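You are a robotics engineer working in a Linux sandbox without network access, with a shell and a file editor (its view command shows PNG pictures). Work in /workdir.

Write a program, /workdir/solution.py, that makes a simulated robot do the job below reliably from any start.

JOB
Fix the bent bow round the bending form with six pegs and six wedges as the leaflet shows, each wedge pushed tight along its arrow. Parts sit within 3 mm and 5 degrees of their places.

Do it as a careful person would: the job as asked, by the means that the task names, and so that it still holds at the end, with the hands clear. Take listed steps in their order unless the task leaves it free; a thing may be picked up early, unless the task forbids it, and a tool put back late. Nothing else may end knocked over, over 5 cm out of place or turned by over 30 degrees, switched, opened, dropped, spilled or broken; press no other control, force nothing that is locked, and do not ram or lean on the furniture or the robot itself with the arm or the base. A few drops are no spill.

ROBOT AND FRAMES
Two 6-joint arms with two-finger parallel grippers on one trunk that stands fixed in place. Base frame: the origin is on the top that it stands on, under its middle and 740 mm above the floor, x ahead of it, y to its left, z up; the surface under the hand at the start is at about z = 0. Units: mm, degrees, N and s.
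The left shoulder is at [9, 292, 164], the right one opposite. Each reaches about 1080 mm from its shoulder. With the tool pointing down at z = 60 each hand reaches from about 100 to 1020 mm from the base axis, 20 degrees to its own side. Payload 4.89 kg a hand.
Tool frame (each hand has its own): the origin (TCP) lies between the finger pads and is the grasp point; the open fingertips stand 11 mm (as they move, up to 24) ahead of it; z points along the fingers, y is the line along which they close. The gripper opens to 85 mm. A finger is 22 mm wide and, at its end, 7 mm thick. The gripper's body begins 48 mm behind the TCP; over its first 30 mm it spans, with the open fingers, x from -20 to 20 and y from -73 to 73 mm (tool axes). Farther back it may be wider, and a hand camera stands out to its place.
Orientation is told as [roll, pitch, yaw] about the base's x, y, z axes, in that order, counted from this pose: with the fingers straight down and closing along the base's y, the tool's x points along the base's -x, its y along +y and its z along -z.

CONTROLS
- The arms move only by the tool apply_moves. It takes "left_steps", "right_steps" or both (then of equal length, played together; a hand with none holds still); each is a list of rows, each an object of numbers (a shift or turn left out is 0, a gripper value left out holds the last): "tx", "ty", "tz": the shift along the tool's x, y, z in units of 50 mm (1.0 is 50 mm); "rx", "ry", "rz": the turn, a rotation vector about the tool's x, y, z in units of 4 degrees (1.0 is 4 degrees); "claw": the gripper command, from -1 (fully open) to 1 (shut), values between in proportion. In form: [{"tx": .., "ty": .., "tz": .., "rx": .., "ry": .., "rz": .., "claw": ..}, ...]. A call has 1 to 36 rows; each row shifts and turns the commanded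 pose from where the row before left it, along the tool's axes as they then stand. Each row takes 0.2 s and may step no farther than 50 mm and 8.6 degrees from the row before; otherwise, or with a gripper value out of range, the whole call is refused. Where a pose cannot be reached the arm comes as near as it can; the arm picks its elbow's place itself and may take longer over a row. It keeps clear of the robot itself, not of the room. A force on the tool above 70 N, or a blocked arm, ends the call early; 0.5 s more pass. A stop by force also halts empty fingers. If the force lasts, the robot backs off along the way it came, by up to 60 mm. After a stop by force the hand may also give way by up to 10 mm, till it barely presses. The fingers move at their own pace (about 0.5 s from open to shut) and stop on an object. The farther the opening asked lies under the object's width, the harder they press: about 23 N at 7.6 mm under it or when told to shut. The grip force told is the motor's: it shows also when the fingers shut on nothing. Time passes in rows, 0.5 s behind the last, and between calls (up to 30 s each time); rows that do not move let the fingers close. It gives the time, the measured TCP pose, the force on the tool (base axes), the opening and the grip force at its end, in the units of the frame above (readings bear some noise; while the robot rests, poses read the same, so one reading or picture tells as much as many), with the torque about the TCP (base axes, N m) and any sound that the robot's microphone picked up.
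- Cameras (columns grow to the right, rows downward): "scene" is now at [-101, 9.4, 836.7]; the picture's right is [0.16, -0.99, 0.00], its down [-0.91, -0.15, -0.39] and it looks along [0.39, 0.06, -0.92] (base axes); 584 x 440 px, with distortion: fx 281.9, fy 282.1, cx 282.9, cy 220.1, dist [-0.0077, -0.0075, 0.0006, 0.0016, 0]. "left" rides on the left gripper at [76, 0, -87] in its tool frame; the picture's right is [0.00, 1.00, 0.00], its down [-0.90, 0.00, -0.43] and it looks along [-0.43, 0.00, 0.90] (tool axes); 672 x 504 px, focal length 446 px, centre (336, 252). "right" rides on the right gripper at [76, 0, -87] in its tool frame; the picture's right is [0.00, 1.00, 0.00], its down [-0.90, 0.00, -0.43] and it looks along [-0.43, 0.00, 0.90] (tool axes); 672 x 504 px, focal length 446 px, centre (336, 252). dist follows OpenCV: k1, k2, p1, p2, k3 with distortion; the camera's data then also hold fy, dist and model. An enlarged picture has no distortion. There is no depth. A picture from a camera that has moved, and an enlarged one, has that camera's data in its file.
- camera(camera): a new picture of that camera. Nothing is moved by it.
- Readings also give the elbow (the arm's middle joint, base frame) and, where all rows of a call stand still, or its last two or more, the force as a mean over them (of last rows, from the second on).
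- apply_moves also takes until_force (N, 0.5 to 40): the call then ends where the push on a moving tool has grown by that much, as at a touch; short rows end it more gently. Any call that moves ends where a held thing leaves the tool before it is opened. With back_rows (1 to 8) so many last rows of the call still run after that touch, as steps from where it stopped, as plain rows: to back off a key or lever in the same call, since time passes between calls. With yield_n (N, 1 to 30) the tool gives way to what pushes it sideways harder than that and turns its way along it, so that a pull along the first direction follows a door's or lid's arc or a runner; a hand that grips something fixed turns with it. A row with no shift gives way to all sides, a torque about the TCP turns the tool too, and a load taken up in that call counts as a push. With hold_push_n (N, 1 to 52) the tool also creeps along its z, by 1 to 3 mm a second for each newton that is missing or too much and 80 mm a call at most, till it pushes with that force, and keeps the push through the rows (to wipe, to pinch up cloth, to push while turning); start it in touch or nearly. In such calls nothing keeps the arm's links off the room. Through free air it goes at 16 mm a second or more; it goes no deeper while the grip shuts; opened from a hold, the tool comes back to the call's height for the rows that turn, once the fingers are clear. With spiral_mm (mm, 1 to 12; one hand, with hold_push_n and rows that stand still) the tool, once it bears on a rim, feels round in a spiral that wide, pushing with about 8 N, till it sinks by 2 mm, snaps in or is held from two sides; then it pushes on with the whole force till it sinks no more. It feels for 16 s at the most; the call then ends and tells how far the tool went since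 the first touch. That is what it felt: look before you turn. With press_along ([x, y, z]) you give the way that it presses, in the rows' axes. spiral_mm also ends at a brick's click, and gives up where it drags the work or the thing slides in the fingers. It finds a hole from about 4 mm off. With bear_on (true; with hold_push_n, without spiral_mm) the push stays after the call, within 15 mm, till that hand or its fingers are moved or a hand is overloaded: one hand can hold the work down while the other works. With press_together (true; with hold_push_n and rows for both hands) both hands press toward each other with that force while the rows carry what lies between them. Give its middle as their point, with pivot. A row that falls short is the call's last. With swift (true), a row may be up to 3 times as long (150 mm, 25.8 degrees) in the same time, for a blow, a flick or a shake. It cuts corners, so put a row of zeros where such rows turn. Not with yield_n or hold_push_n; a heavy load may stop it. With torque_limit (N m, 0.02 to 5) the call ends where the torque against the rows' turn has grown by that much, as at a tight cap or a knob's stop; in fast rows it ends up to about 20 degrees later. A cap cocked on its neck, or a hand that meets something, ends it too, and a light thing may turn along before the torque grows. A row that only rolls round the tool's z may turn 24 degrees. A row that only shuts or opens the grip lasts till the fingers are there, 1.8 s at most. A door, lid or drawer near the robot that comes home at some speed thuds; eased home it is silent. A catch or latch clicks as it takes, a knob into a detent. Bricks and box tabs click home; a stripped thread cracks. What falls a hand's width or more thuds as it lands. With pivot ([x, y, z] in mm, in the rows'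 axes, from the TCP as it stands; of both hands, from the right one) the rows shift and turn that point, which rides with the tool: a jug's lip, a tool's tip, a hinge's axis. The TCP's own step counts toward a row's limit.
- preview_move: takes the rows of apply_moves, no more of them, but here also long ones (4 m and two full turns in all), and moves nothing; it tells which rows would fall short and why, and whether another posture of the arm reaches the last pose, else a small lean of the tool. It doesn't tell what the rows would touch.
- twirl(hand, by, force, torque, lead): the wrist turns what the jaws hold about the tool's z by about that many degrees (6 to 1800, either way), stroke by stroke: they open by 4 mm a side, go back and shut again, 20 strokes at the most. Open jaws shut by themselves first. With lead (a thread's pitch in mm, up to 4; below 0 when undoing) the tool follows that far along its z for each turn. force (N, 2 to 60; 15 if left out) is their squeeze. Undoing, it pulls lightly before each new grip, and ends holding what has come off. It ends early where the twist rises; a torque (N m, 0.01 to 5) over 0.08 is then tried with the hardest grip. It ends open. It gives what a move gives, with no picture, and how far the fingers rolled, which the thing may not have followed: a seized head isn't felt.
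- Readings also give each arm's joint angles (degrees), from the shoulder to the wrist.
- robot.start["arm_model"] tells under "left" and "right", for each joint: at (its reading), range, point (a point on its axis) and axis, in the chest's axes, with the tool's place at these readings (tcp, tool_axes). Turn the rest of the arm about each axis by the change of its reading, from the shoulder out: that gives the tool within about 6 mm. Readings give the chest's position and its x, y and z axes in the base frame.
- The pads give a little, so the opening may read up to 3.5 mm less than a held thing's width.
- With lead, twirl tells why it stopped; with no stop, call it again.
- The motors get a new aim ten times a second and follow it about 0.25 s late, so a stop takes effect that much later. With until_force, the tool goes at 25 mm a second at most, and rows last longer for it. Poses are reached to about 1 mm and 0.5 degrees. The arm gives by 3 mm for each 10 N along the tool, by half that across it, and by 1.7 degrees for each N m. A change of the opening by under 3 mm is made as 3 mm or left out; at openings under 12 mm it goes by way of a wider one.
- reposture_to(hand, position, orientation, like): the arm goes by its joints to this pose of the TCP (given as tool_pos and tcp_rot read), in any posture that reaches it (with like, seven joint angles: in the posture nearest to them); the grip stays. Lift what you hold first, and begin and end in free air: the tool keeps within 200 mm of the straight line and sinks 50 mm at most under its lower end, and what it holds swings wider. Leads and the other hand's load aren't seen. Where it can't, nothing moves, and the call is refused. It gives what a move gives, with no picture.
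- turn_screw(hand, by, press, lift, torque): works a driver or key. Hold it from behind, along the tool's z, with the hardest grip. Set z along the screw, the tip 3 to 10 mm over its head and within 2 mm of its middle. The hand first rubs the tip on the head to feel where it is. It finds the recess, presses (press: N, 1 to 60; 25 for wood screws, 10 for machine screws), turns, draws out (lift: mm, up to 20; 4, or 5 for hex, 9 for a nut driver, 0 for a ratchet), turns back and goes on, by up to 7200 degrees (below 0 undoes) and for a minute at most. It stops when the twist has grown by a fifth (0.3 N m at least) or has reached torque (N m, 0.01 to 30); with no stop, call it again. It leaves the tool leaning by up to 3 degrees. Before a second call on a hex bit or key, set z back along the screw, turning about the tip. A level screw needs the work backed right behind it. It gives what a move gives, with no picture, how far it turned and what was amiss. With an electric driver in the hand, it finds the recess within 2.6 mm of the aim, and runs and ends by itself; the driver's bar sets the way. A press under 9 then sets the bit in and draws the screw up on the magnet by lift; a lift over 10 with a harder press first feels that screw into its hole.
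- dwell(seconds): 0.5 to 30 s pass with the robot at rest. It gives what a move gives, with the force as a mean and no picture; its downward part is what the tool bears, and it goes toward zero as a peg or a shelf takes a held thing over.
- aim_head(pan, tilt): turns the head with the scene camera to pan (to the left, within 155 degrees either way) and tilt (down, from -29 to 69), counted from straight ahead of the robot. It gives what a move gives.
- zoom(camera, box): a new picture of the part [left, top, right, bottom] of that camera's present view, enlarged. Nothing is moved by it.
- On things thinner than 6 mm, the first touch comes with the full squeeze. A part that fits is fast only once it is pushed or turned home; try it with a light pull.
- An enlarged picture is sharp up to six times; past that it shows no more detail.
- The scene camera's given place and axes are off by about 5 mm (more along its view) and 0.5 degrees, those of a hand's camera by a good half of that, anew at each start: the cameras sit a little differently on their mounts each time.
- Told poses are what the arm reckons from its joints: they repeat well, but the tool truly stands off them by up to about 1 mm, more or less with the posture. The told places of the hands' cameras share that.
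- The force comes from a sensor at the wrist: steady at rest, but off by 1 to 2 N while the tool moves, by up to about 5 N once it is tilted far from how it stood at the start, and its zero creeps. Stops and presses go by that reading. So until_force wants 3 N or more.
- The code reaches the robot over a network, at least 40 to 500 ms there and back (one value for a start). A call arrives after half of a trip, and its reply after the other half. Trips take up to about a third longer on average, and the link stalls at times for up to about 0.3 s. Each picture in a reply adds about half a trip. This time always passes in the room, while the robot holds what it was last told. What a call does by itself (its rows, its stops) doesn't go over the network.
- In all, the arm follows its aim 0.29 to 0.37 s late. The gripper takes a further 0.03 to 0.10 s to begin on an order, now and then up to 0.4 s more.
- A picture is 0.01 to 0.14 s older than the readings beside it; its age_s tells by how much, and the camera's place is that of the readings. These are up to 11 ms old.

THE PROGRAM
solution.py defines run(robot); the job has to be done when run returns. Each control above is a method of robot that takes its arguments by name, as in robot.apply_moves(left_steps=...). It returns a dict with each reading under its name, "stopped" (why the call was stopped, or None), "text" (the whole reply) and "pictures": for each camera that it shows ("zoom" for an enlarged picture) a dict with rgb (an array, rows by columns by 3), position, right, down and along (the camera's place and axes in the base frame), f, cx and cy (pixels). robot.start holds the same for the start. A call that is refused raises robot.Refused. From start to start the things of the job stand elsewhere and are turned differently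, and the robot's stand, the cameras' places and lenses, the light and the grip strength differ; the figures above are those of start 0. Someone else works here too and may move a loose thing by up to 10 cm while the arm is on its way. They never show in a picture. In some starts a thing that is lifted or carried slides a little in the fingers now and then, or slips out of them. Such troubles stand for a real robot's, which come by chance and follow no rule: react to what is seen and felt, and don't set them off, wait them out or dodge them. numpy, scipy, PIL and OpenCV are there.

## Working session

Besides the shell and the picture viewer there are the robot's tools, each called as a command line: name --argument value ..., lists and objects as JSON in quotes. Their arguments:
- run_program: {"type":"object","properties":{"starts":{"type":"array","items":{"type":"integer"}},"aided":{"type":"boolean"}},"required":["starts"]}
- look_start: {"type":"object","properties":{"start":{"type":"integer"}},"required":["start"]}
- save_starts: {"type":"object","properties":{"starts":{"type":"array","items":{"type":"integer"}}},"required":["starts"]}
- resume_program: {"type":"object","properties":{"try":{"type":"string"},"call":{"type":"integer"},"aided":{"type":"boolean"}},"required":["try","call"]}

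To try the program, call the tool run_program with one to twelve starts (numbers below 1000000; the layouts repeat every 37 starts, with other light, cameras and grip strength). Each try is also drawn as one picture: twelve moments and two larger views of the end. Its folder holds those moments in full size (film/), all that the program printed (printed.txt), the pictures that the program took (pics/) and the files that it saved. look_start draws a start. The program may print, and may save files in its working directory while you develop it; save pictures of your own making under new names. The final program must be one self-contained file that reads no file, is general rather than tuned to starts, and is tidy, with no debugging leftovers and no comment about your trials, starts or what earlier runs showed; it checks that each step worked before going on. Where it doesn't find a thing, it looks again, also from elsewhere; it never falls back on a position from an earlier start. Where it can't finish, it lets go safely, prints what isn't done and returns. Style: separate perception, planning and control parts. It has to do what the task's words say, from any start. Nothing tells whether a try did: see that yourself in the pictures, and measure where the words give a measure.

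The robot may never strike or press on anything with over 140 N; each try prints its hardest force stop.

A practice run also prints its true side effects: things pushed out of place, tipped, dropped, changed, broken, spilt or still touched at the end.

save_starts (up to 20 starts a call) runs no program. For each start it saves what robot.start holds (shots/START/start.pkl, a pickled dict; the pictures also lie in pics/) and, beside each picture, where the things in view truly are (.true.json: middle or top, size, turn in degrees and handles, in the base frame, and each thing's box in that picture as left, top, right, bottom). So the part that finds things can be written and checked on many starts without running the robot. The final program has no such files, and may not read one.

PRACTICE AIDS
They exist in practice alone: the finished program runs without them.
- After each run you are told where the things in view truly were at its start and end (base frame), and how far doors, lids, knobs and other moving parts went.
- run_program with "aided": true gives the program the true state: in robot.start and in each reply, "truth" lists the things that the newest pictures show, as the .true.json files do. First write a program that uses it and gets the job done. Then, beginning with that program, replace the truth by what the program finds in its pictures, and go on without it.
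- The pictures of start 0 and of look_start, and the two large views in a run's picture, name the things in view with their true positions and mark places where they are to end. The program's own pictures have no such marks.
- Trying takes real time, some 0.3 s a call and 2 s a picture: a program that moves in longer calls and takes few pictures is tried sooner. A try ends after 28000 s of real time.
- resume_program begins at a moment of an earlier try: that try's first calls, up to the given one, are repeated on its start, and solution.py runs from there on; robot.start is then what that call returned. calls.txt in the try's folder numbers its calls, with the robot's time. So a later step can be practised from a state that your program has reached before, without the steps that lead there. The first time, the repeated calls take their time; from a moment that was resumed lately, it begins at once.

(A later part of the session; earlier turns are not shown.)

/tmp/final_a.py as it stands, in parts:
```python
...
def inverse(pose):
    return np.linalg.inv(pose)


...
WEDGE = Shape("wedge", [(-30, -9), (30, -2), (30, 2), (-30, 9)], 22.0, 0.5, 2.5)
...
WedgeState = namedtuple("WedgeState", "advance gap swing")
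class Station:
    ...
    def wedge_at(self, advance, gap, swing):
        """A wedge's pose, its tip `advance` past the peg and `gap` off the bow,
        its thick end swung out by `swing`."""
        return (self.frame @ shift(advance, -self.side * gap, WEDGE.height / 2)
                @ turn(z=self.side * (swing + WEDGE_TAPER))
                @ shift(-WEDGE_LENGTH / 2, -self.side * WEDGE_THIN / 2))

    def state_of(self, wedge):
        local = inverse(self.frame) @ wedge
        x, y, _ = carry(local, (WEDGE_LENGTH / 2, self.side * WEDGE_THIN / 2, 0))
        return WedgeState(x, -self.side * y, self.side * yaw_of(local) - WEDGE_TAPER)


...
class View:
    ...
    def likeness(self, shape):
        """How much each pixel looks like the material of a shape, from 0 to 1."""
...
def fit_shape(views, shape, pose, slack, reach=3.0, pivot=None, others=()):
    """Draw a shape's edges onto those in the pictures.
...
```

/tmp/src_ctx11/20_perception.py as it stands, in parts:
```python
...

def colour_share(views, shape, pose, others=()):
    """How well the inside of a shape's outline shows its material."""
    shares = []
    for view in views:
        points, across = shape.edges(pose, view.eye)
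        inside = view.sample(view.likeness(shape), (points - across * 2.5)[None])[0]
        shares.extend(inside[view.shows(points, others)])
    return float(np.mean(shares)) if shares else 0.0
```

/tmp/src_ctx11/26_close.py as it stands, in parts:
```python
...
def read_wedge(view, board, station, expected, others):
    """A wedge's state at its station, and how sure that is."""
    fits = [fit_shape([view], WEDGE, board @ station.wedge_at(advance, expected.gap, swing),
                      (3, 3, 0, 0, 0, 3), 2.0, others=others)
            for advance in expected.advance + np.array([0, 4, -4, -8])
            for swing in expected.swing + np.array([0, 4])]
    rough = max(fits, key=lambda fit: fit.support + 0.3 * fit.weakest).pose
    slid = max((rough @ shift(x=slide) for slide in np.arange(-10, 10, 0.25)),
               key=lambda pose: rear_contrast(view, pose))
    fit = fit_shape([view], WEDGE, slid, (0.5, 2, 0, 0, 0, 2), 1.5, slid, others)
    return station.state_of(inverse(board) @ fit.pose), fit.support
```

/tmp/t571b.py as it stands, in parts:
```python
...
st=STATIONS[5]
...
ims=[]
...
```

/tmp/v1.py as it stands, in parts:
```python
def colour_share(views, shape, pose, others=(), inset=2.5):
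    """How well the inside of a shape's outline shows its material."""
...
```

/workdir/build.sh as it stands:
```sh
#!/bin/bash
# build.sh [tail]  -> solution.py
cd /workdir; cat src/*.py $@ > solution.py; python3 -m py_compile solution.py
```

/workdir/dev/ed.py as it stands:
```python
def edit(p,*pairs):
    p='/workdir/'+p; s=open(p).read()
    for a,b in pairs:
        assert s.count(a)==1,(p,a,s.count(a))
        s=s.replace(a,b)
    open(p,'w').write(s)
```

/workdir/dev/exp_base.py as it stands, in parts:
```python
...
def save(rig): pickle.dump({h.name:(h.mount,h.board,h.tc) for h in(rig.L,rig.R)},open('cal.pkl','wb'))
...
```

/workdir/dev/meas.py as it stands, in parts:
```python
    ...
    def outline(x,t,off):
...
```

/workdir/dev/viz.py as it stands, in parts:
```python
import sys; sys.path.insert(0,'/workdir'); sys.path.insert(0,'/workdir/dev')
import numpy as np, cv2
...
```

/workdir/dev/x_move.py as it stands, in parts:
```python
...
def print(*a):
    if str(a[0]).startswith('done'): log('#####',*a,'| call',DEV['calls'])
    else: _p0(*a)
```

```bash
cd /workdir && cat >> /tmp/t571b.py <<'E'
expected=WedgeState(27.54,-2.01,3.78); view=v; board=b; station=st
for change in [(advance, *aside) for advance in (0, 4) for aside in ((0, 0), (0, 4), (1.5, -3))]:
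    fit=fit_shape([view], WEDGE, board @ station.wedge_at(*np.add(expected, change)),(3, 3, 0, 0, 0, 3), 2.0, others=others)
    print(change,np.array(st.state_of(inverse(board)@fit.pose)),round(fit.support,2),round(fit.weakest,2),[round(colour_share([view], WEDGE, fit.pose, others, i),2) for i in (0.5,0.8,1.2,2.5)])
for s in [(27.2,-1.2,2.0),(27.2,-1.5,2.5),(27.2,-0.8,1.5)]:
    p=board @ station.wedge_at(*s)
    fit=fit_shape([view], WEDGE, p,(0.5, 2, 0, 0, 0, 2), 1.5, p, others=others)
    print(s,np.array(st.state_of(inverse(board)@fit.pose)),round(fit.support,2),round(fit.weakest,2),[round(colour_share([view], WEDGE, fit.pose, others, i),2) for i in (0.5,0.8,1.2,2.5)])
Image.fromarray((np.hstack([view.likeness(WEDGE)[30:380,220:460,None].repeat(3,2)*255,ims[2]])).astype(np.uint8)).resize((960,700)).save('/tmp/m571.png')
E
python3 /tmp/t571b.py
```

```text
[352.35  95.32   0.  ] -0.24968569115298458
490 [24.   0.8 -2. ] -> [23.59 -1.91  5.57] 0.66 True
492 [26.8  -1.91  5.57] -> [26.74 -2.01  3.78] 0.69 True
494 [27.54 -2.01  3.78] -> [27.02 -3.33  4.95] 0.78 False
(0, 0, 0) [27.33 -1.71  3.16] 0.7 0.49 [0.98, 0.99, 1.0, 1.0]
(0, 0, 4) [26.79 -3.34  5.06] 0.78 0.65 [0.77, 0.84, 0.93, 1.0]
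(0, 1.5, -3) [27.33 -1.67  3.1 ] 0.7 0.48 [0.98, 1.0, 1.0, 1.0]
(4, 0, 0) [27.36 -1.71  3.19] 0.69 0.48 [0.97, 0.99, 1.0, 1.0]
(4, 0, 4) [26.87 -3.35  5.09] 0.78 0.65 [0.78, 0.85, 0.93, 1.0]
(4, 1.5, -3) [27.41 -1.68  3.09] 0.7 0.49 [0.98, 0.99, 1.0, 1.0]
(27.2, -1.2, 2.0) [27.24 -1.65  3.07] 0.69 0.48 [0.98, 1.0, 1.0, 1.0]
(27.2, -1.5, 2.5) [27.26 -1.69  3.13] 0.69 0.48 [0.98, 1.0, 1.0, 1.0]
(27.2, -0.8, 1.5) [27.2  -1.62  3.03] 0.69 0.47 [0.98, 1.0, 1.0, 1.0]
```

View /tmp/m571.png

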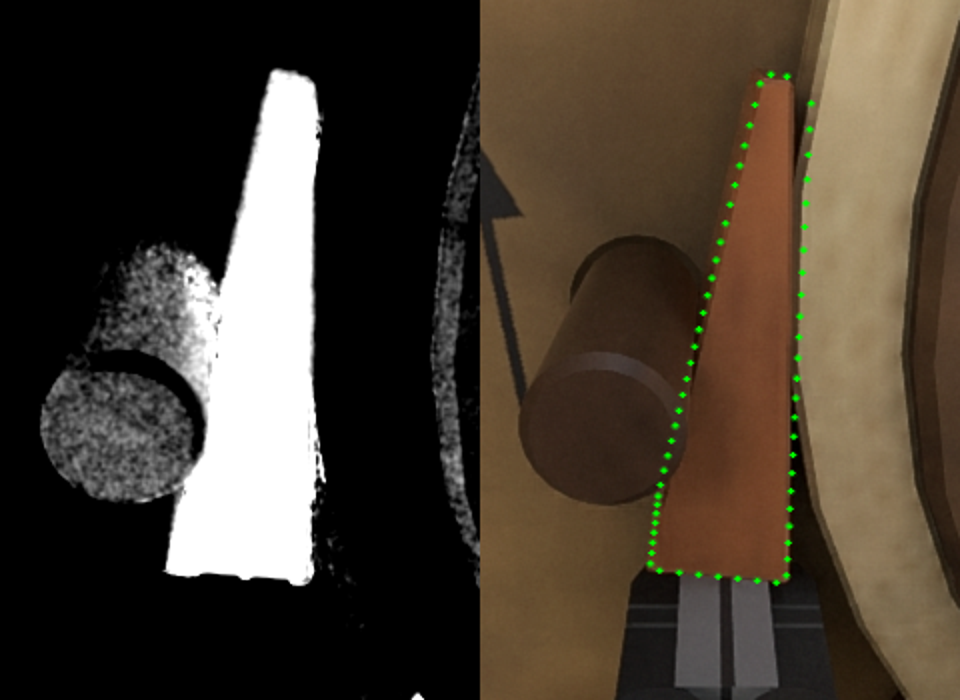

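```bash
cd /workdir && python3 - <<'E'
import sys
sys.path.insert(0,'/workdir/dev')
from ed import edit
edit('src/20_perception.py',
("""def colour_share(views, shape, pose, others=()):
    \"\"\"How well the inside of a shape's outline shows its material.\"\"\"
""","""def colour_share(views, shape, pose, others=(), inset=2.5):
    \"\"\"How well a shape's material shows so far inside its outline.\"\"\"
"""),
("(points - across * 2.5)[None]","(points - across * inset)[None]"))
edit('src/26_close.py',
("""    \"\"\"A wedge's state at its station, and how sure that is.\"\"\"
    fits = [fit_shape([view], WEDGE, board @ station.wedge_at(advance, expected.gap, swing),
                      (3, 3, 0, 0, 0, 3), 2.0, others=others)
            for advance in expected.advance + np.array([0, 4, -4, -8])
            for swing in expected.swing + np.array([0, 4])]
    rough = max(fits, key=lambda fit: fit.support + 0.3 * fit.weakest).pose
""","""    \"\"\"A wedge's state at its station, and how sure that is.

    The colour tells the wedge's own edges from those of the bow beside it.
    \"\"\"
    guesses = [np.add(expected, (advance, gap, swing))
               for advance in (0, 4, -4, -8) for gap, swing in ((0, 0), (0, 4), (1.5, -3))]
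    fits = [fit_shape([view], WEDGE, board @ station.wedge_at(*guess), (3, 3, 0, 0, 0, 3), 2.0,
                      others=others) for guess in guesses]
    rough = max(fits, key=lambda fit: fit.support + 0.3 * fit.weakest
                + colour_share([view], WEDGE, fit.pose, others, inset=0.5)).pose
"""))
E
./build.sh; export OMP_NUM_THREADS=1 OPENBLAS_NUM_THREADS=1; python3 /tmp/t571.py; python3 dev/t_wedge4.py
```

```text
[352.35  95.32   0.  ] -0.24968569115298458
490 [24.   0.8 -2. ] -> [23.59 -1.91  5.57] 0.66 True
492 [26.8  -1.91  5.57] -> [26.74 -2.01  3.78] 0.69 True
494 [27.54 -2.01  3.78] -> [27.54 -1.77  3.17] 0.69 True
sight 385 mean [ 0.34 -0.23  0.17] sd [0.52 0.62 0.36] |swing|>1.5: 0 >2.5: 0 adv>1.2: 10 min sup 0.66 refused 0
   runs/048_start15/pics/379_right.png 1 [28.06 -0.7   1.31] [27.13  0.16  0.35] 0.85
   runs/048_start15/pics/342_right.png 1 [28.23 -0.68  1.31] [28.13  0.16  0.35] 0.87
   runs/031_start13/pics/622_left.png 4 [28.05 -0.66  1.29] [27.13 -0.84  0.35] 0.73
   runs/048_start15/pics/463_right.png 4 [28.07 -0.84  1.22] [27.13  0.16  0.35] 0.78
push 443 mean [ 0.31 -0.32  0.16] sd [0.45 0.5  0.35] |swing|>1.5: 0 >2.5: 0 adv>1.2: 7 min sup 0.69 refused 0
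   runs/036_start390/pics/399_left.png 4 [23.58  0.15  1.23] [22.92 -0.87  2.35] 0.77
   runs/031_start12/pics/637_right.png 1 [23.96  0.04  1.29] [23.92 -0.87  2.35] 0.76
   runs/031_start13/pics/618_left.png 4 [28.14 -0.7   1.36] [27.13 -0.84  0.35] 0.7
   runs/048_start15/pics/333_right.png 1 [26.88 -0.9   1.35] [26.13  0.16  0.35] 0.81
```

```bash
cd /workdir && awk 'length>100' solution.py; md5sum solution.py; cp solution.py /tmp/final_b.py; cp -r src /tmp/src_ctx11b
```

```text
a1329ca6bbad65b2a28418574aa2beb2  solution.py
```

run_program --starts '[572,573,575,578,579,581,583,584,585,586,587,588]'

```text
start 572: the program ran to its end; ended at 698 s after 423 calls; force stops 0; side effects: none; picture: runs/056_start572/film.png
truly, at the start (base frame, mm): bent oak bow middle [276.0, 312.0, 10.0], turned -51.0 degrees; walnut peg middle [487.0, -318.0, 40.0], turned -104.0 degrees; cherry wedge middle [338.0, -566.0, 11.0], turned 39.0 degrees; walnut peg middle [475.0, -366.0, 40.0], turned -104.0 degrees; walnut peg middle [463.0, -415.0, 40.0], turned -104.0 degrees; cherry wedge middle [177.0, -174.0, 11.0], turned 109.0 degrees; walnut peg middle [535.0, -330.0, 40.0], turned -104.0 degrees; cherry wedge middle [414.0, -512.0, 11.0], turned -129.0 degrees; walnut peg middle [523.0, -378.0, 40.0], turned -104.0 degrees; cherry wedge middle [286.0, -284.0, 11.0], turned 141.0 degrees; walnut peg middle [511.0, -427.0, 40.0], turned -104.0 degrees; cherry wedge middle [342.0, -344.0, 11.0], turned 164.0 degrees; leaflet middle [641.0, -64.0, 133.0], turned -91.0 degrees; peg block middle [499.0, -372.0, 13.0], turned -104.0 degrees
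truly, at the end (base frame, mm): bent oak bow middle [361.0, -55.0, 40.0], turned -90.0 degrees; walnut peg middle [394.0, 71.0, 39.0], turned -92.0 degrees; cherry wedge middle [295.0, -174.0, 41.0], turned 173.0 degrees; walnut peg middle [476.0, -6.0, 39.0], turned -92.0 degrees; cherry wedge middle [391.0, -168.0, 41.0], turned -168.0 degrees; walnut peg middle [294.0, 78.0, 39.0], turned -104.0 degrees; cherry wedge middle [464.0, -97.0, 41.0], turned -118.0 degrees; walnut peg middle [394.0, -181.0, 39.0], turned -88.0 degrees; cherry wedge middle [391.0, 58.0, 41.0], turned 170.0 degrees; walnut peg middle [476.0, -103.0, 39.0], turned -89.0 degrees; cherry wedge middle [295.0, 65.0, 41.0], turned -173.0 degrees; walnut peg middle [294.0, -188.0, 39.0], turned -76.0 degrees; cherry wedge middle [464.0, -12.0, 41.0], turned 119.0 degrees
done: find the parts
done: lay the bow
done: set the left crown peg
done: set the left leg peg
done: set the left shoulder peg
done: set the right crown peg
done: set the right leg peg
done: set the right shoulder peg
done: drive the left crown wedge
done: drive the left leg wedge
done: drive the left shoulder wedge
done: check the left wedges
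done: drive the right crown wedge
done: drive the right leg wedge
done: drive the right shoulder wedge
done: check all wedges

start 573: the program ran to its end; ended at 982 s after 511 calls; force stops 0; side effects: none; picture: runs/056_start573/film.png
truly, at the start (base frame, mm): bent oak bow middle [312.0, 332.0, 10.0], turned 77.0 degrees; walnut peg middle [474.0, -264.0, 40.0], turned -112.0 degrees; walnut peg middle [455.0, -310.0, 40.0], turned -112.0 degrees; cherry wedge middle [273.0, -343.0, 11.0], turned 22.0 degrees; walnut peg middle [436.0, -357.0, 40.0], turned -112.0 degrees; cherry wedge middle [114.0, -181.0, 11.0], turned 58.0 degrees; walnut peg middle [520.0, -283.0, 40.0], turned -112.0 degrees; cherry wedge middle [336.0, -249.0, 11.0], turned 103.0 degrees; walnut peg middle [501.0, -329.0, 40.0], turned -112.0 degrees; cherry wedge middle [229.0, -291.0, 11.0], turned -14.0 degrees; walnut peg middle [483.0, -375.0, 40.0], turned -112.0 degrees; cherry wedge middle [195.0, -219.0, 11.0], turned -149.0 degrees; leaflet middle [590.0, -2.0, 133.0], turned -90.0 degrees; peg block middle [478.0, -320.0, 13.0], turned -112.0 degrees
truly, at the end (base frame, mm): bent oak bow middle [311.0, -5.0, 40.0], turned -90.0 degrees; walnut peg middle [426.0, -54.0, 39.0], turned -116.0 degrees; cherry wedge middle [245.0, -124.0, 41.0], turned 173.0 degrees; walnut peg middle [344.0, 121.0, 39.0], turned -122.0 degrees; cherry wedge middle [414.0, 38.0, 41.0], turned 118.0 degrees; walnut peg middle [426.0, 44.0, 39.0], turned -121.0 degrees; cherry wedge middle [341.0, 108.0, 41.0], turned 170.0 degrees; walnut peg middle [344.0, -131.0, 39.0], turned -119.0 degrees; cherry wedge middle [246.0, 115.0, 41.0], turned -173.0 degrees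; walnut peg middle [244.0, -138.0, 39.0], turned -103.0 degrees; cherry wedge middle [414.0, -48.0, 41.0], turned -117.0 degrees; walnut peg middle [244.0, 128.0, 39.0], turned -134.0 degrees; cherry wedge middle [341.0, -118.0, 41.0], turned -168.0 degrees
done: find the parts
done: lay the bow
done: set the left crown peg
done: set the left leg peg
done: set the left shoulder peg
done: set the right crown peg
done: set the right leg peg
done: set the right shoulder peg
done: drive the left crown wedge
done: drive the left leg wedge
done: drive the left shoulder wedge
done: check the left wedges
done: drive the right crown wedge
done: drive the right leg wedge
done: drive the right shoulder wedge
done: check all wedges

start 575: the program ran to its end; ended at 1122 s after 592 calls; force stops 0; side effects: none; picture: runs/056_start575/film.png
truly, at the start (base frame, mm): bent oak bow middle [408.0, 396.0, 10.0], turned -162.0 degrees; walnut peg middle [404.0, -245.0, 40.0], turned -99.0 degrees; cherry wedge middle [309.0, -195.0, 11.0], turned 177.0 degrees; walnut peg middle [396.0, -294.0, 40.0], turned -99.0 degrees; cherry wedge middle [222.0, -254.0, 11.0], turned -179.0 degrees; walnut peg middle [389.0, -344.0, 40.0], turned -99.0 degrees; cherry wedge middle [123.0, -35.0, 11.0], turned 14.0 degrees; walnut peg middle [453.0, -252.0, 40.0], turned -99.0 degrees; cherry wedge middle [503.0, -435.0, 11.0], turned -12.0 degrees; walnut peg middle [446.0, -302.0, 40.0], turned -99.0 degrees; walnut peg middle [438.0, -351.0, 40.0], turned -99.0 degrees; cherry wedge middle [520.0, -350.0, 11.0], turned -57.0 degrees; leaflet middle [633.0, 21.0, 133.0], turned -92.0 degrees; peg block middle [421.0, -298.0, 13.0], turned -99.0 degrees
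truly, at the end (base frame, mm): bent oak bow middle [361.0, 45.0, 40.0], turned -90.0 degrees; walnut peg middle [476.0, -4.0, 39.0], turned -87.0 degrees; cherry wedge middle [464.0, 88.0, 41.0], turned 119.0 degrees; walnut peg middle [394.0, 171.0, 39.0], turned -90.0 degrees; cherry wedge middle [296.0, 165.0, 41.0], turned -173.0 degrees; walnut peg middle [476.0, 94.0, 39.0], turned -93.0 degrees; cherry wedge middle [295.0, -75.0, 41.0], turned 173.0 degrees; walnut peg middle [394.0, -81.0, 39.0], turned -86.0 degrees; cherry wedge middle [391.0, -68.0, 41.0], turned -167.0 degrees; walnut peg middle [294.0, -88.0, 39.0], turned -75.0 degrees; cherry wedge middle [464.0, 2.0, 41.0], turned -118.0 degrees; walnut peg middle [294.0, 178.0, 39.0], turned -104.0 degrees; cherry wedge middle [391.0, 158.0, 41.0], turned 168.0 degrees
done: find the parts
lay the bow: the bow slipped from the hand
done: lay the bow
done: set the left crown peg
done: set the left leg peg
done: set the left shoulder peg
done: set the right crown peg
done: set the right leg peg
done: set the right shoulder peg
done: drive the left crown wedge
done: drive the left leg wedge
done: drive the left shoulder wedge
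done: check the left wedges
drive the right crown wedge: the wedge slipped from the hand
done: drive the right crown wedge
done: drive the right leg wedge
drive the right shoulder wedge: the wedge slipped from the hand
done: drive the right shoulder wedge
done: check all wedges

start 578: the program ran to its end; ended at 800 s after 449 calls; force stops 0; side effects: none; picture: runs/056_start578/film.png
truly, at the start (base frame, mm): bent oak bow middle [372.0, 429.0, 10.0], turned 91.0 degrees; walnut peg middle [466.0, -241.0, 40.0], turned -72.0 degrees; cherry wedge middle [196.0, -201.0, 11.0], turned 106.0 degrees; walnut peg middle [481.0, -289.0, 40.0], turned -72.0 degrees; cherry wedge middle [75.0, -275.0, 11.0], turned 103.0 degrees; walnut peg middle [497.0, -336.0, 40.0], turned -72.0 degrees; walnut peg middle [513.0, -226.0, 40.0], turned -72.0 degrees; cherry wedge middle [293.0, -212.0, 11.0], turned -22.0 degrees; walnut peg middle [529.0, -273.0, 40.0], turned -72.0 degrees; cherry wedge middle [101.0, -15.0, 11.0], turned 132.0 degrees; walnut peg middle [544.0, -321.0, 40.0], turned -72.0 degrees; cherry wedge middle [388.0, -320.0, 11.0], turned -124.0 degrees; leaflet middle [635.0, 38.0, 133.0], turned -89.0 degrees; peg block middle [505.0, -281.0, 13.0], turned -72.0 degrees
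truly, at the end (base frame, mm): bent oak bow middle [361.0, 45.0, 40.0], turned -90.0 degrees; walnut peg middle [476.0, 94.0, 39.0], turned -61.0 degrees; cherry wedge middle [464.0, 88.0, 41.0], turned 119.0 degrees; walnut peg middle [394.0, 171.0, 39.0], turned -62.0 degrees; cherry wedge middle [295.0, -74.0, 41.0], turned 173.0 degrees; walnut peg middle [476.0, -3.0, 39.0], turned -56.0 degrees; cherry wedge middle [464.0, 3.0, 41.0], turned -117.0 degrees; walnut peg middle [294.0, 178.0, 39.0], turned -74.0 degrees; cherry wedge middle [296.0, 165.0, 41.0], turned -173.0 degrees; walnut peg middle [294.0, -88.0, 39.0], turned -44.0 degrees; cherry wedge middle [391.0, -68.0, 41.0], turned -167.0 degrees; walnut peg middle [394.0, -81.0, 39.0], turned -57.0 degrees; cherry wedge middle [391.0, 158.0, 41.0], turned 169.0 degrees
done: find the parts
done: lay the bow
done: set the left crown peg
done: set the left leg peg
done: set the left shoulder peg
done: set the right crown peg
done: set the right leg peg
done: set the right shoulder peg
done: drive the left crown wedge
done: drive the left leg wedge
done: drive the left shoulder wedge
done: check the left wedges
done: drive the right crown wedge
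done: drive the right leg wedge
done: drive the right shoulder wedge
done: check all wedges

start 579: the program ran to its end; ended at 898 s after 455 calls; force stops 0; side effects: none; picture: runs/056_start579/film.png
truly, at the start (base frame, mm): bent oak bow middle [249.0, 371.0, 10.0], turned 100.0 degrees; walnut peg middle [427.0, -255.0, 40.0], turned -101.0 degrees; cherry wedge middle [192.0, -141.0, 11.0], turned 94.0 degrees; walnut peg middle [418.0, -304.0, 40.0], turned -101.0 degrees; cherry wedge middle [283.0, -421.0, 11.0], turned -142.0 degrees; walnut peg middle [408.0, -353.0, 40.0], turned -101.0 degrees; cherry wedge middle [360.0, -459.0, 11.0], turned -59.0 degrees; walnut peg middle [476.0, -265.0, 40.0], turned -101.0 degrees; cherry wedge middle [255.0, -223.0, 11.0], turned -51.0 degrees; walnut peg middle [467.0, -314.0, 40.0], turned -101.0 degrees; walnut peg middle [457.0, -363.0, 40.0], turned -101.0 degrees; cherry wedge middle [140.0, -283.0, 11.0], turned 6.0 degrees; leaflet middle [649.0, -25.0, 133.0], turned -91.0 degrees; peg block middle [442.0, -309.0, 13.0], turned -101.0 degrees
truly, at the end (base frame, mm): bent oak bow middle [361.0, -5.0, 40.0], turned -90.0 degrees; walnut peg middle [476.0, -53.0, 39.0], turned -89.0 degrees; cherry wedge middle [392.0, 108.0, 41.0], turned 168.0 degrees; walnut peg middle [394.0, 121.0, 39.0], turned -94.0 degrees; cherry wedge middle [296.0, 115.0, 41.0], turned -173.0 degrees; walnut peg middle [476.0, 44.0, 39.0], turned -94.0 degrees; cherry wedge middle [464.0, 37.0, 41.0], turned 118.0 degrees; walnut peg middle [394.0, -131.0, 39.0], turned -88.0 degrees; cherry wedge middle [295.0, -124.0, 41.0], turned 173.0 degrees; walnut peg middle [294.0, -138.0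, 39.0], turned -74.0 degrees; cherry wedge middle [391.0, -118.0, 41.0], turned -167.0 degrees; walnut peg middle [294.0, 128.0, 39.0], turned -106.0 degrees; cherry wedge middle [464.0, -47.0, 41.0], turned -119.0 degrees
done: find the parts
done: lay the bow
done: set the left crown peg
done: set the left leg peg
done: set the left shoulder peg
done: set the right crown peg
done: set the right leg peg
done: set the right shoulder peg
done: drive the left crown wedge
done: drive the left leg wedge
done: drive the left shoulder wedge
done: check the left wedges
done: drive the right crown wedge
done: drive the right leg wedge
done: drive the right shoulder wedge
done: check all wedges

start 581: the program ran to its end; ended at 1253 s after 611 calls; force stops 0; side effects: none; picture: runs/056_start581/film.png
truly, at the start (base frame, mm): bent oak bow middle [298.0, 418.0, 10.0], turned 169.0 degrees; walnut peg middle [478.0, -241.0, 40.0], turned -91.0 degrees; cherry wedge middle [321.0, -187.0, 11.0], turned 164.0 degrees; walnut peg middle [477.0, -291.0, 40.0], turned -91.0 degrees; cherry wedge middle [389.0, -259.0, 11.0], turned 86.0 degrees; walnut peg middle [476.0, -341.0, 40.0], turned -91.0 degrees; cherry wedge middle [455.0, -432.0, 11.0], turned 154.0 degrees; walnut peg middle [528.0, -242.0, 40.0], turned -91.0 degrees; walnut peg middle [527.0, -292.0, 40.0], turned -91.0 degrees; cherry wedge middle [165.0, -213.0, 11.0], turned -21.0 degrees; walnut peg middle [526.0, -342.0, 40.0], turned -91.0 degrees; leaflet middle [647.0, 95.0, 133.0], turned -90.0 degrees; peg block middle [502.0, -292.0, 13.0], turned -91.0 degrees
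truly, at the end (base frame, mm): bent oak bow middle [361.0, 45.0, 40.0], turned -90.0 degrees; walnut peg middle [476.0, 94.0, 39.0], turned -92.0 degrees; cherry wedge middle [464.0, 88.0, 41.0], turned 118.0 degrees; walnut peg middle [394.0, 171.0, 39.0], turned -92.0 degrees; cherry wedge middle [295.0, -74.0, 41.0], turned 173.0 degrees; walnut peg middle [476.0, -3.0, 39.0], turned -87.0 degrees; cherry wedge middle [296.0, 165.0, 41.0], turned -173.0 degrees; walnut peg middle [294.0, 178.0, 39.0], turned -105.0 degrees; cherry wedge middle [391.0, -68.0, 41.0], turned -167.0 degrees; walnut peg middle [294.0, -88.0, 39.0], turned -79.0 degrees; cherry wedge middle [391.0, 158.0, 41.0], turned 169.0 degrees; walnut peg middle [394.0, -81.0, 39.0], turned -86.0 degrees; cherry wedge middle [464.0, 3.0, 41.0], turned -117.0 degrees
done: find the parts
done: lay the bow
done: set the left crown peg
done: set the left leg peg
done: set the left shoulder peg
done: set the right crown peg
done: set the right leg peg
done: set the right shoulder peg
done: drive the left crown wedge
drive the left leg wedge: the wedge slipped from the hand
done: drive the left leg wedge
drive the left shoulder wedge: the wedge slipped from the hand
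done: drive the left shoulder wedge
done: check the left wedges
drive the right crown wedge: the wedge slipped from the hand
done: drive the right crown wedge
done: drive the right leg wedge
done: drive the right shoulder wedge
done: check all wedges

start 583: the program ran to its end; ended at 875 s after 448 calls; force stops 0; side effects: none; picture: runs/056_start583/film.png
truly, at the start (base frame, mm): bent oak bow middle [320.0, 456.0, 10.0], turned 124.0 degrees; walnut peg middle [489.0, -245.0, 40.0], turned -70.0 degrees; cherry wedge middle [421.0, -344.0, 11.0], turned -96.0 degrees; walnut peg middle [506.0, -292.0, 40.0], turned -70.0 degrees; cherry wedge middle [92.0, -169.0, 11.0], turned -173.0 degrees; walnut peg middle [523.0, -339.0, 40.0], turned -70.0 degrees; cherry wedge middle [164.0, -263.0, 11.0], turned -93.0 degrees; walnut peg middle [536.0, -228.0, 40.0], turned -70.0 degrees; walnut peg middle [553.0, -275.0, 40.0], turned -70.0 degrees; cherry wedge middle [271.0, -204.0, 11.0], turned -13.0 degrees; walnut peg middle [570.0, -322.0, 40.0], turned -70.0 degrees; cherry wedge middle [242.0, -257.0, 11.0], turned -170.0 degrees; leaflet middle [618.0, 61.0, 133.0], turned -89.0 degrees; peg block middle [530.0, -284.0, 13.0], turned -70.0 degrees
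truly, at the end (base frame, mm): bent oak bow middle [361.0, 45.0, 40.0], turned -90.0 degrees; walnut peg middle [476.0, 94.0, 39.0], turned -63.0 degrees; cherry wedge middle [464.0, 3.0, 41.0], turned -119.0 degrees; walnut peg middle [394.0, 171.0, 39.0], turned -64.0 degrees; cherry wedge middle [296.0, 165.0, 41.0], turned -173.0 degrees; walnut peg middle [476.0, -3.0, 39.0], turned -58.0 degrees; cherry wedge middle [295.0, -74.0, 41.0], turned 173.0 degrees; walnut peg middle [294.0, 178.0, 39.0], turned -75.0 degrees; cherry wedge middle [391.0, -68.0, 41.0], turned -168.0 degrees; walnut peg middle [294.0, -88.0, 39.0], turned -43.0 degrees; cherry wedge middle [464.0, 87.0, 41.0], turned 119.0 degrees; walnut peg middle [394.0, -81.0, 39.0], turned -58.0 degrees; cherry wedge middle [392.0, 158.0, 41.0], turned 168.0 degrees
done: find the parts
done: lay the bow
done: set the left crown peg
done: set the left leg peg
done: set the left shoulder peg
done: set the right crown peg
done: set the right leg peg
done: set the right shoulder peg
done: drive the left crown wedge
done: drive the left leg wedge
done: drive the left shoulder wedge
done: check the left wedges
done: drive the right crown wedge
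drive the right leg wedge: the wedge slipped from the hand
done: drive the right leg wedge
done: drive the right shoulder wedge
done: check all wedges

start 584: the program ran to its end; ended at 904 s after 452 calls; force stops 0; side effects: none; picture: runs/056_start584/film.png
truly, at the start (base frame, mm): bent oak bow middle [279.0, 260.0, 10.0], turned -170.0 degrees; walnut peg middle [505.0, -322.0, 40.0], turned -92.0 degrees; cherry wedge middle [389.0, -430.0, 11.0], turned -129.0 degrees; walnut peg middle [503.0, -372.0, 40.0], turned -92.0 degrees; cherry wedge middle [353.0, -328.0, 11.0], turned 127.0 degrees; walnut peg middle [501.0, -422.0, 40.0], turned -92.0 degrees; cherry wedge middle [347.0, -519.0, 11.0], turned 125.0 degrees; walnut peg middle [555.0, -324.0, 40.0], turned -92.0 degrees; cherry wedge middle [123.0, -191.0, 11.0], turned -178.0 degrees; walnut peg middle [553.0, -374.0, 40.0], turned -92.0 degrees; cherry wedge middle [426.0, -544.0, 11.0], turned 26.0 degrees; walnut peg middle [551.0, -424.0, 40.0], turned -92.0 degrees; leaflet middle [640.0, -6.0, 133.0], turned -90.0 degrees; peg block middle [528.0, -373.0, 13.0], turned -92.0 degrees
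truly, at the end (base frame, mm): bent oak bow middle [361.0, -55.0, 40.0], turned -90.0 degrees; walnut peg middle [476.0, -6.0, 39.0], turned -91.0 degrees; cherry wedge middle [296.0, 65.0, 41.0], turned -173.0 degrees; walnut peg middle [394.0, 71.0, 39.0], turned -91.0 degrees; cherry wedge middle [464.0, -12.0, 41.0], turned 118.0 degrees; walnut peg middle [476.0, -103.0, 39.0], turned -86.0 degrees; cherry wedge middle [391.0, 58.0, 41.0], turned 170.0 degrees; walnut peg middle [294.0, 78.0, 39.0], turned -90.0 degrees; cherry wedge middle [295.0, -174.0, 41.0], turned 173.0 degrees; walnut peg middle [294.0, -188.0, 39.0], turned -73.0 degrees; cherry wedge middle [464.0, -97.0, 41.0], turned -118.0 degrees; walnut peg middle [394.0, -181.0, 39.0], turned -86.0 degrees; cherry wedge middle [391.0, -168.0, 41.0], turned -168.0 degrees
done: find the parts
done: lay the bow
done: set the left crown peg
set the left leg peg: the peg slipped from the hand
done: set the left leg peg
done: set the left shoulder peg
done: set the right crown peg
done: set the right leg peg
done: set the right shoulder peg
done: drive the left crown wedge
done: drive the left leg wedge
done: drive the left shoulder wedge
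done: check the left wedges
done: drive the right crown wedge
done: drive the right leg wedge
done: drive the right shoulder wedge
done: check all wedges

start 585: the program ran to its end; ended at 780 s after 425 calls; force stops 0; side effects: none; picture: runs/056_start585/film.png
truly, at the start (base frame, mm): bent oak bow middle [330.0, 428.0, 10.0], turned -140.0 degrees; walnut peg middle [452.0, -234.0, 40.0], turned -87.0 degrees; cherry wedge middle [125.0, -267.0, 11.0], turned -140.0 degrees; walnut peg middle [454.0, -284.0, 40.0], turned -87.0 degrees; cherry wedge middle [377.0, -488.0, 11.0], turned 41.0 degrees; walnut peg middle [457.0, -334.0, 40.0], turned -87.0 degrees; cherry wedge middle [312.0, -244.0, 11.0], turned 108.0 degrees; walnut peg middle [502.0, -232.0, 40.0], turned -87.0 degrees; cherry wedge middle [232.0, -262.0, 11.0], turned 123.0 degrees; walnut peg middle [504.0, -282.0, 40.0], turned -87.0 degrees; cherry wedge middle [297.0, -151.0, 11.0], turned 160.0 degrees; walnut peg middle [507.0, -332.0, 40.0], turned -87.0 degrees; cherry wedge middle [138.0, -170.0, 11.0], turned -160.0 degrees; leaflet middle [632.0, 139.0, 133.0], turned -88.0 degrees; peg block middle [479.0, -283.0, 13.0], turned -87.0 degrees
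truly, at the end (base frame, mm): bent oak bow middle [361.0, 45.0, 40.0], turned -90.0 degrees; walnut peg middle [476.0, 94.0, 39.0], turned -93.0 degrees; cherry wedge middle [391.0, -68.0, 41.0], turned -169.0 degrees; walnut peg middle [394.0, 171.0, 39.0], turned -94.0 degrees; cherry wedge middle [392.0, 158.0, 41.0], turned 168.0 degrees; walnut peg middle [476.0, -4.0, 39.0], turned -90.0 degrees; cherry wedge middle [464.0, 87.0, 41.0], turned 119.0 degrees; walnut peg middle [294.0, 178.0, 39.0], turned -100.0 degrees; cherry wedge middle [295.0, -75.0, 41.0], turned 173.0 degrees; walnut peg middle [294.0, -88.0, 39.0], turned -73.0 degrees; cherry wedge middle [464.0, 2.0, 41.0], turned -118.0 degrees; walnut peg middle [394.0, -81.0, 39.0], turned -90.0 degrees; cherry wedge middle [296.0, 165.0, 41.0], turned -173.0 degrees
done: find the parts
done: lay the bow
done: set the left crown peg
done: set the left leg peg
done: set the left shoulder peg
done: set the right crown peg
done: set the right leg peg
done: set the right shoulder peg
done: drive the left crown wedge
done: drive the left leg wedge
done: drive the left shoulder wedge
done: check the left wedges
done: drive the right crown wedge
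done: drive the right leg wedge
done: drive the right shoulder wedge
done: check all wedges

start 586: the program ran to its end; ended at 804 s after 422 calls; force stops 0; side effects: none; picture: runs/056_start586/film.png
truly, at the start (base frame, mm): bent oak bow middle [392.0, 398.0, 10.0], turned 90.0 degrees; walnut peg middle [406.0, -182.0, 40.0], turned -83.0 degrees; cherry wedge middle [145.0, 24.0, 11.0], turned 65.0 degrees; walnut peg middle [412.0, -232.0, 40.0], turned -83.0 degrees; cherry wedge middle [160.0, -137.0, 11.0], turned -81.0 degrees; walnut peg middle [418.0, -281.0, 40.0], turned -83.0 degrees; cherry wedge middle [227.0, -172.0, 11.0], turned -165.0 degrees; walnut peg middle [455.0, -176.0, 40.0], turned -83.0 degrees; cherry wedge middle [554.0, -335.0, 11.0], turned 31.0 degrees; walnut peg middle [461.0, -226.0, 40.0], turned -83.0 degrees; walnut peg middle [467.0, -275.0, 40.0], turned -83.0 degrees; cherry wedge middle [361.0, -391.0, 11.0], turned -26.0 degrees; leaflet middle [624.0, 78.0, 133.0], turned -86.0 degrees; peg block middle [437.0, -229.0, 13.0], turned -83.0 degrees
truly, at the end (base frame, mm): bent oak bow middle [361.0, 45.0, 40.0], turned -90.0 degrees; walnut peg middle [394.0, 171.0, 39.0], turned -92.0 degrees; cherry wedge middle [391.0, -68.0, 41.0], turned -169.0 degrees; walnut peg middle [476.0, 94.0, 39.0], turned -90.0 degrees; cherry wedge middle [464.0, 87.0, 41.0], turned 118.0 degrees; walnut peg middle [294.0, 178.0, 39.0], turned -96.0 degrees; cherry wedge middle [464.0, 2.0, 41.0], turned -117.0 degrees; walnut peg middle [394.0, -81.0, 39.0], turned -88.0 degrees; cherry wedge middle [391.0, 158.0, 41.0], turned 170.0 degrees; walnut peg middle [476.0, -4.0, 39.0], turned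 -87.0 degrees; cherry wedge middle [295.0, -75.0, 41.0], turned 173.0 degrees; walnut peg middle [294.0, -88.0, 39.0], turned -73.0 degrees; cherry wedge middle [296.0, 165.0, 41.0], turned -173.0 degrees
done: find the parts
done: lay the bow
done: set the left crown peg
done: set the left leg peg
done: set the left shoulder peg
done: set the right crown peg
done: set the right leg peg
done: set the right shoulder peg
done: drive the left crown wedge
done: drive the left leg wedge
done: drive the left shoulder wedge
done: check the left wedges
done: drive the right crown wedge
done: drive the right leg wedge
done: drive the right shoulder wedge
done: check all wedges

start 587: the program ran to its end; ended at 713 s after 410 calls; force stops 0; side effects: none; picture: runs/056_start587/film.png
truly, at the start (base frame, mm): bent oak bow middle [345.0, 408.0, 10.0], turned -149.0 degrees; walnut peg middle [444.0, -239.0, 40.0], turned -67.0 degrees; cherry wedge middle [283.0, -304.0, 11.0], turned -35.0 degrees; walnut peg middle [464.0, -285.0, 40.0], turned -67.0 degrees; cherry wedge middle [306.0, -211.0, 11.0], turned 80.0 degrees; walnut peg middle [484.0, -331.0, 40.0], turned -67.0 degrees; cherry wedge middle [368.0, -334.0, 11.0], turned 29.0 degrees; walnut peg middle [490.0, -219.0, 40.0], turned -67.0 degrees; cherry wedge middle [336.0, -406.0, 11.0], turned 158.0 degrees; walnut peg middle [510.0, -265.0, 40.0], turned -67.0 degrees; cherry wedge middle [71.0, -251.0, 11.0], turned -4.0 degrees; walnut peg middle [530.0, -311.0, 40.0], turned -67.0 degrees; cherry wedge middle [128.0, -137.0, 11.0], turned -23.0 degrees; leaflet middle [639.0, 103.0, 133.0], turned -90.0 degrees; peg block middle [487.0, -275.0, 13.0], turned -67.0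 degrees
truly, at the end (base frame, mm): bent oak bow middle [361.0, 45.0, 40.0], turned -90.0 degrees; walnut peg middle [476.0, 94.0, 39.0], turned -63.0 degrees; cherry wedge middle [464.0, 2.0, 41.0], turned -117.0 degrees; walnut peg middle [394.0, 171.0, 39.0], turned -62.0 degrees; cherry wedge middle [464.0, 88.0, 41.0], turned 117.0 degrees; walnut peg middle [476.0, -3.0, 39.0], turned -56.0 degrees; cherry wedge middle [295.0, -74.0, 41.0], turned 173.0 degrees; walnut peg middle [294.0, 178.0, 39.0], turned -64.0 degrees; cherry wedge middle [391.0, 158.0, 41.0], turned 169.0 degrees; walnut peg middle [294.0, -88.0, 39.0], turned -44.0 degrees; cherry wedge middle [391.0, -68.0, 41.0], turned -167.0 degrees; walnut peg middle [394.0, -81.0, 39.0], turned -56.0 degrees; cherry wedge middle [296.0, 165.0, 41.0], turned -173.0 degrees
done: find the parts
done: lay the bow
done: set the left crown peg
done: set the left leg peg
done: set the left shoulder peg
done: set the right crown peg
done: set the right leg peg
done: set the right shoulder peg
done: drive the left crown wedge
done: drive the left leg wedge
done: drive the left shoulder wedge
done: check the left wedges
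done: drive the right crown wedge
done: drive the right leg wedge
done: drive the right shoulder wedge
done: check all wedges

start 588: the program ran to its end; ended at 1040 s after 571 calls; force stops 0; side effects: none; picture: runs/056_start588/film.png
truly, at the start (base frame, mm): bent oak bow middle [410.0, 465.0, 10.0], turned -167.0 degrees; walnut peg middle [433.0, -243.0, 40.0], turned -76.0 degrees; cherry wedge middle [338.0, -270.0, 11.0], turned -12.0 degrees; walnut peg middle [446.0, -291.0, 40.0], turned -76.0 degrees; cherry wedge middle [262.0, -297.0, 11.0], turned -137.0 degrees; walnut peg middle [458.0, -340.0, 40.0], turned -76.0 degrees; cherry wedge middle [363.0, -334.0, 11.0], turned 112.0 degrees; walnut peg middle [482.0, -230.0, 40.0], turned -76.0 degrees; cherry wedge middle [285.0, -426.0, 11.0], turned -91.0 degrees; walnut peg middle [494.0, -279.0, 40.0], turned -76.0 degrees; walnut peg middle [506.0, -327.0, 40.0], turned -76.0 degrees; cherry wedge middle [243.0, -166.0, 11.0], turned 38.0 degrees; leaflet middle [637.0, 36.0, 133.0], turned -88.0 degrees; peg block middle [470.0, -285.0, 13.0], turned -76.0 degrees
truly, at the end (base frame, mm): bent oak bow middle [361.0, 45.0, 40.0], turned -90.0 degrees; walnut peg middle [476.0, 94.0, 39.0], turned -95.0 degrees; cherry wedge middle [464.0, 2.0, 41.0], turned -118.0 degrees; walnut peg middle [394.0, 171.0, 39.0], turned -93.0 degrees; cherry wedge middle [391.0, -68.0, 41.0], turned -168.0 degrees; walnut peg middle [476.0, -4.0, 39.0], turned -87.0 degrees; cherry wedge middle [464.0, 87.0, 41.0], turned 118.0 degrees; walnut peg middle [294.0, 178.0, 39.0], turned -96.0 degrees; cherry wedge middle [392.0, 158.0, 41.0], turned 169.0 degrees; walnut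 peg middle [294.0, -88.0, 39.0], turned -72.0 degrees; cherry wedge middle [294.0, -75.0, 41.0], turned 173.0 degrees; walnut peg middle [394.0, -81.0, 39.0], turned -87.0 degrees; cherry wedge middle [296.0, 165.0, 41.0], turned -173.0 degrees
done: find the parts
lay the bow: the bow slipped from the hand
lay the bow: the bow slipped from the hand
done: lay the bow
done: set the left crown peg
done: set the left leg peg
done: set the left shoulder peg
done: set the right crown peg
done: set the right leg peg
done: set the right shoulder peg
done: drive the left crown wedge
drive the left leg wedge: the wedge slipped from the hand
done: drive the left leg wedge
done: drive the left shoulder wedge
done: check the left wedges
done: drive the right crown wedge
done: drive the right leg wedge
done: drive the right shoulder wedge
done: check all wedges
```

```bash
cd /workdir; cat dev/x_quiet.py dev/slipstat.py; ./build.sh dev/tail.py dev/x_quiet.py
```

```text
_p0=print
def print(*a):
    if str(a[0]).startswith(('done','NOT')): log('#####',*a,'| call',DEV['calls'])
    else: _p0(*a)
import glob,re
n=0; picks={}
for f in sorted(glob.glob('runs/*/log.txt')):
    if '020_start60' in f: continue
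    L=open(f).read().split('\n')
    for i,l in enumerate(L):
        m=re.search(r'MOVE (\w+?)_',l)
        if m: picks[m[1]]=picks.get(m[1],0)+1
        if l.startswith('#####') and 'slipped' in l:
            prev=[x for x in L[max(0,i-8):i] if re.match(r' \d+ t',x)]
            mv=[x for x in L[:i] if 'MOVE' in x][-1:]
            p=prev[-1] if prev else ''
            mm=re.search(r't([\d.]+) (\w) (\S+) rows (\d+) (\[.*?\])',p); row=re.search(r'row (\d+)',p)
            print(f[5:-8],l[6:].split('|')[0][:52],mm and (mm[3][-25:],mm[4],mm[5]),row and row[1],mv and re.search(r'take \((.*?)\)',mv[0])[1])
print(picks)
```

run_program --starts '[581,588]' --aided true

```text
start 581: the program ran to its end; ended at 780 s after 409 calls; force stops 0; side effects: none; picture: runs/057_start581/film.png
truly, at the start (base frame, mm): bent oak bow middle [298.0, 418.0, 10.0], turned 169.0 degrees; walnut peg middle [478.0, -241.0, 40.0], turned -91.0 degrees; cherry wedge middle [321.0, -187.0, 11.0], turned 164.0 degrees; walnut peg middle [477.0, -291.0, 40.0], turned -91.0 degrees; cherry wedge middle [389.0, -259.0, 11.0], turned 86.0 degrees; walnut peg middle [476.0, -341.0, 40.0], turned -91.0 degrees; cherry wedge middle [455.0, -432.0, 11.0], turned 154.0 degrees; walnut peg middle [528.0, -242.0, 40.0], turned -91.0 degrees; walnut peg middle [527.0, -292.0, 40.0], turned -91.0 degrees; cherry wedge middle [165.0, -213.0, 11.0], turned -21.0 degrees; walnut peg middle [526.0, -342.0, 40.0], turned -91.0 degrees; leaflet middle [647.0, 95.0, 133.0], turned -90.0 degrees; peg block middle [502.0, -292.0, 13.0], turned -91.0 degrees
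truly, at the end (base frame, mm): bent oak bow middle [361.0, 45.0, 40.0], turned -90.0 degrees; walnut peg middle [294.0, 178.0, 39.0], turned -96.0 degrees; cherry wedge middle [464.0, 88.0, 41.0], turned 117.0 degrees; walnut peg middle [476.0, 94.0, 39.0], turned -92.0 degrees; cherry wedge middle [296.0, 165.0, 41.0], turned -173.0 degrees; walnut peg middle [394.0, 171.0, 39.0], turned -92.0 degrees; cherry wedge middle [391.0, 158.0, 41.0], turned 169.0 degrees; walnut peg middle [476.0, -3.0, 39.0], turned -88.0 degrees; cherry wedge middle [295.0, -74.0, 41.0], turned 173.0 degrees; walnut peg middle [294.0, -88.0, 39.0], turned -74.0 degrees; cherry wedge middle [464.0, 3.0, 41.0], turned -119.0 degrees; walnut peg middle [394.0, -81.0, 39.0], turned -87.0 degrees; cherry wedge middle [391.0, -68.0, 41.0], turned -168.0 degrees

start 588: the program ran to its end; ended at 773 s after 447 calls; force stops 0; side effects: none; picture: runs/057_start588/film.png
truly, at the start (base frame, mm): bent oak bow middle [410.0, 465.0, 10.0], turned -167.0 degrees; walnut peg middle [433.0, -243.0, 40.0], turned -76.0 degrees; cherry wedge middle [338.0, -270.0, 11.0], turned -12.0 degrees; walnut peg middle [446.0, -291.0, 40.0], turned -76.0 degrees; cherry wedge middle [262.0, -297.0, 11.0], turned -137.0 degrees; walnut peg middle [458.0, -340.0, 40.0], turned -76.0 degrees; cherry wedge middle [363.0, -334.0, 11.0], turned 112.0 degrees; walnut peg middle [482.0, -230.0, 40.0], turned -76.0 degrees; cherry wedge middle [285.0, -426.0, 11.0], turned -91.0 degrees; walnut peg middle [494.0, -279.0, 40.0], turned -76.0 degrees; walnut peg middle [506.0, -327.0, 40.0], turned -76.0 degrees; cherry wedge middle [243.0, -166.0, 11.0], turned 38.0 degrees;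 leaflet middle [637.0, 36.0, 133.0], turned -88.0 degrees; peg block middle [470.0, -285.0, 13.0], turned -76.0 degrees
truly, at the end (base frame, mm): bent oak bow middle [361.0, 45.0, 40.0], turned -90.0 degrees; walnut peg middle [476.0, 94.0, 39.0], turned -91.0 degrees; cherry wedge middle [391.0, 158.0, 41.0], turned 170.0 degrees; walnut peg middle [394.0, 171.0, 39.0], turned -93.0 degrees; cherry wedge middle [296.0, 165.0, 41.0], turned -173.0 degrees; walnut peg middle [476.0, -4.0, 39.0], turned -87.0 degrees; cherry wedge middle [464.0, 88.0, 41.0], turned 117.0 degrees; walnut peg middle [294.0, 178.0, 39.0], turned -104.0 degrees; cherry wedge middle [464.0, 2.0, 41.0], turned -118.0 degrees; walnut peg middle [294.0, -88.0, 39.0], turned -83.0 degrees; cherry wedge middle [391.0, -68.0, 41.0], turned -169.0 degrees; walnut peg middle [394.0, -81.0, 39.0], turned -87.0 degrees; cherry wedge middle [295.0, -75.0, 41.0], turned 173.0 degrees
```

```bash
cd /workdir && ./build.sh && md5sum solution.py /tmp/final_b.py
```

```text
a1329ca6bbad65b2a28418574aa2beb2  solution.py
a1329ca6bbad65b2a28418574aa2beb2  /tmp/final_b.py
```

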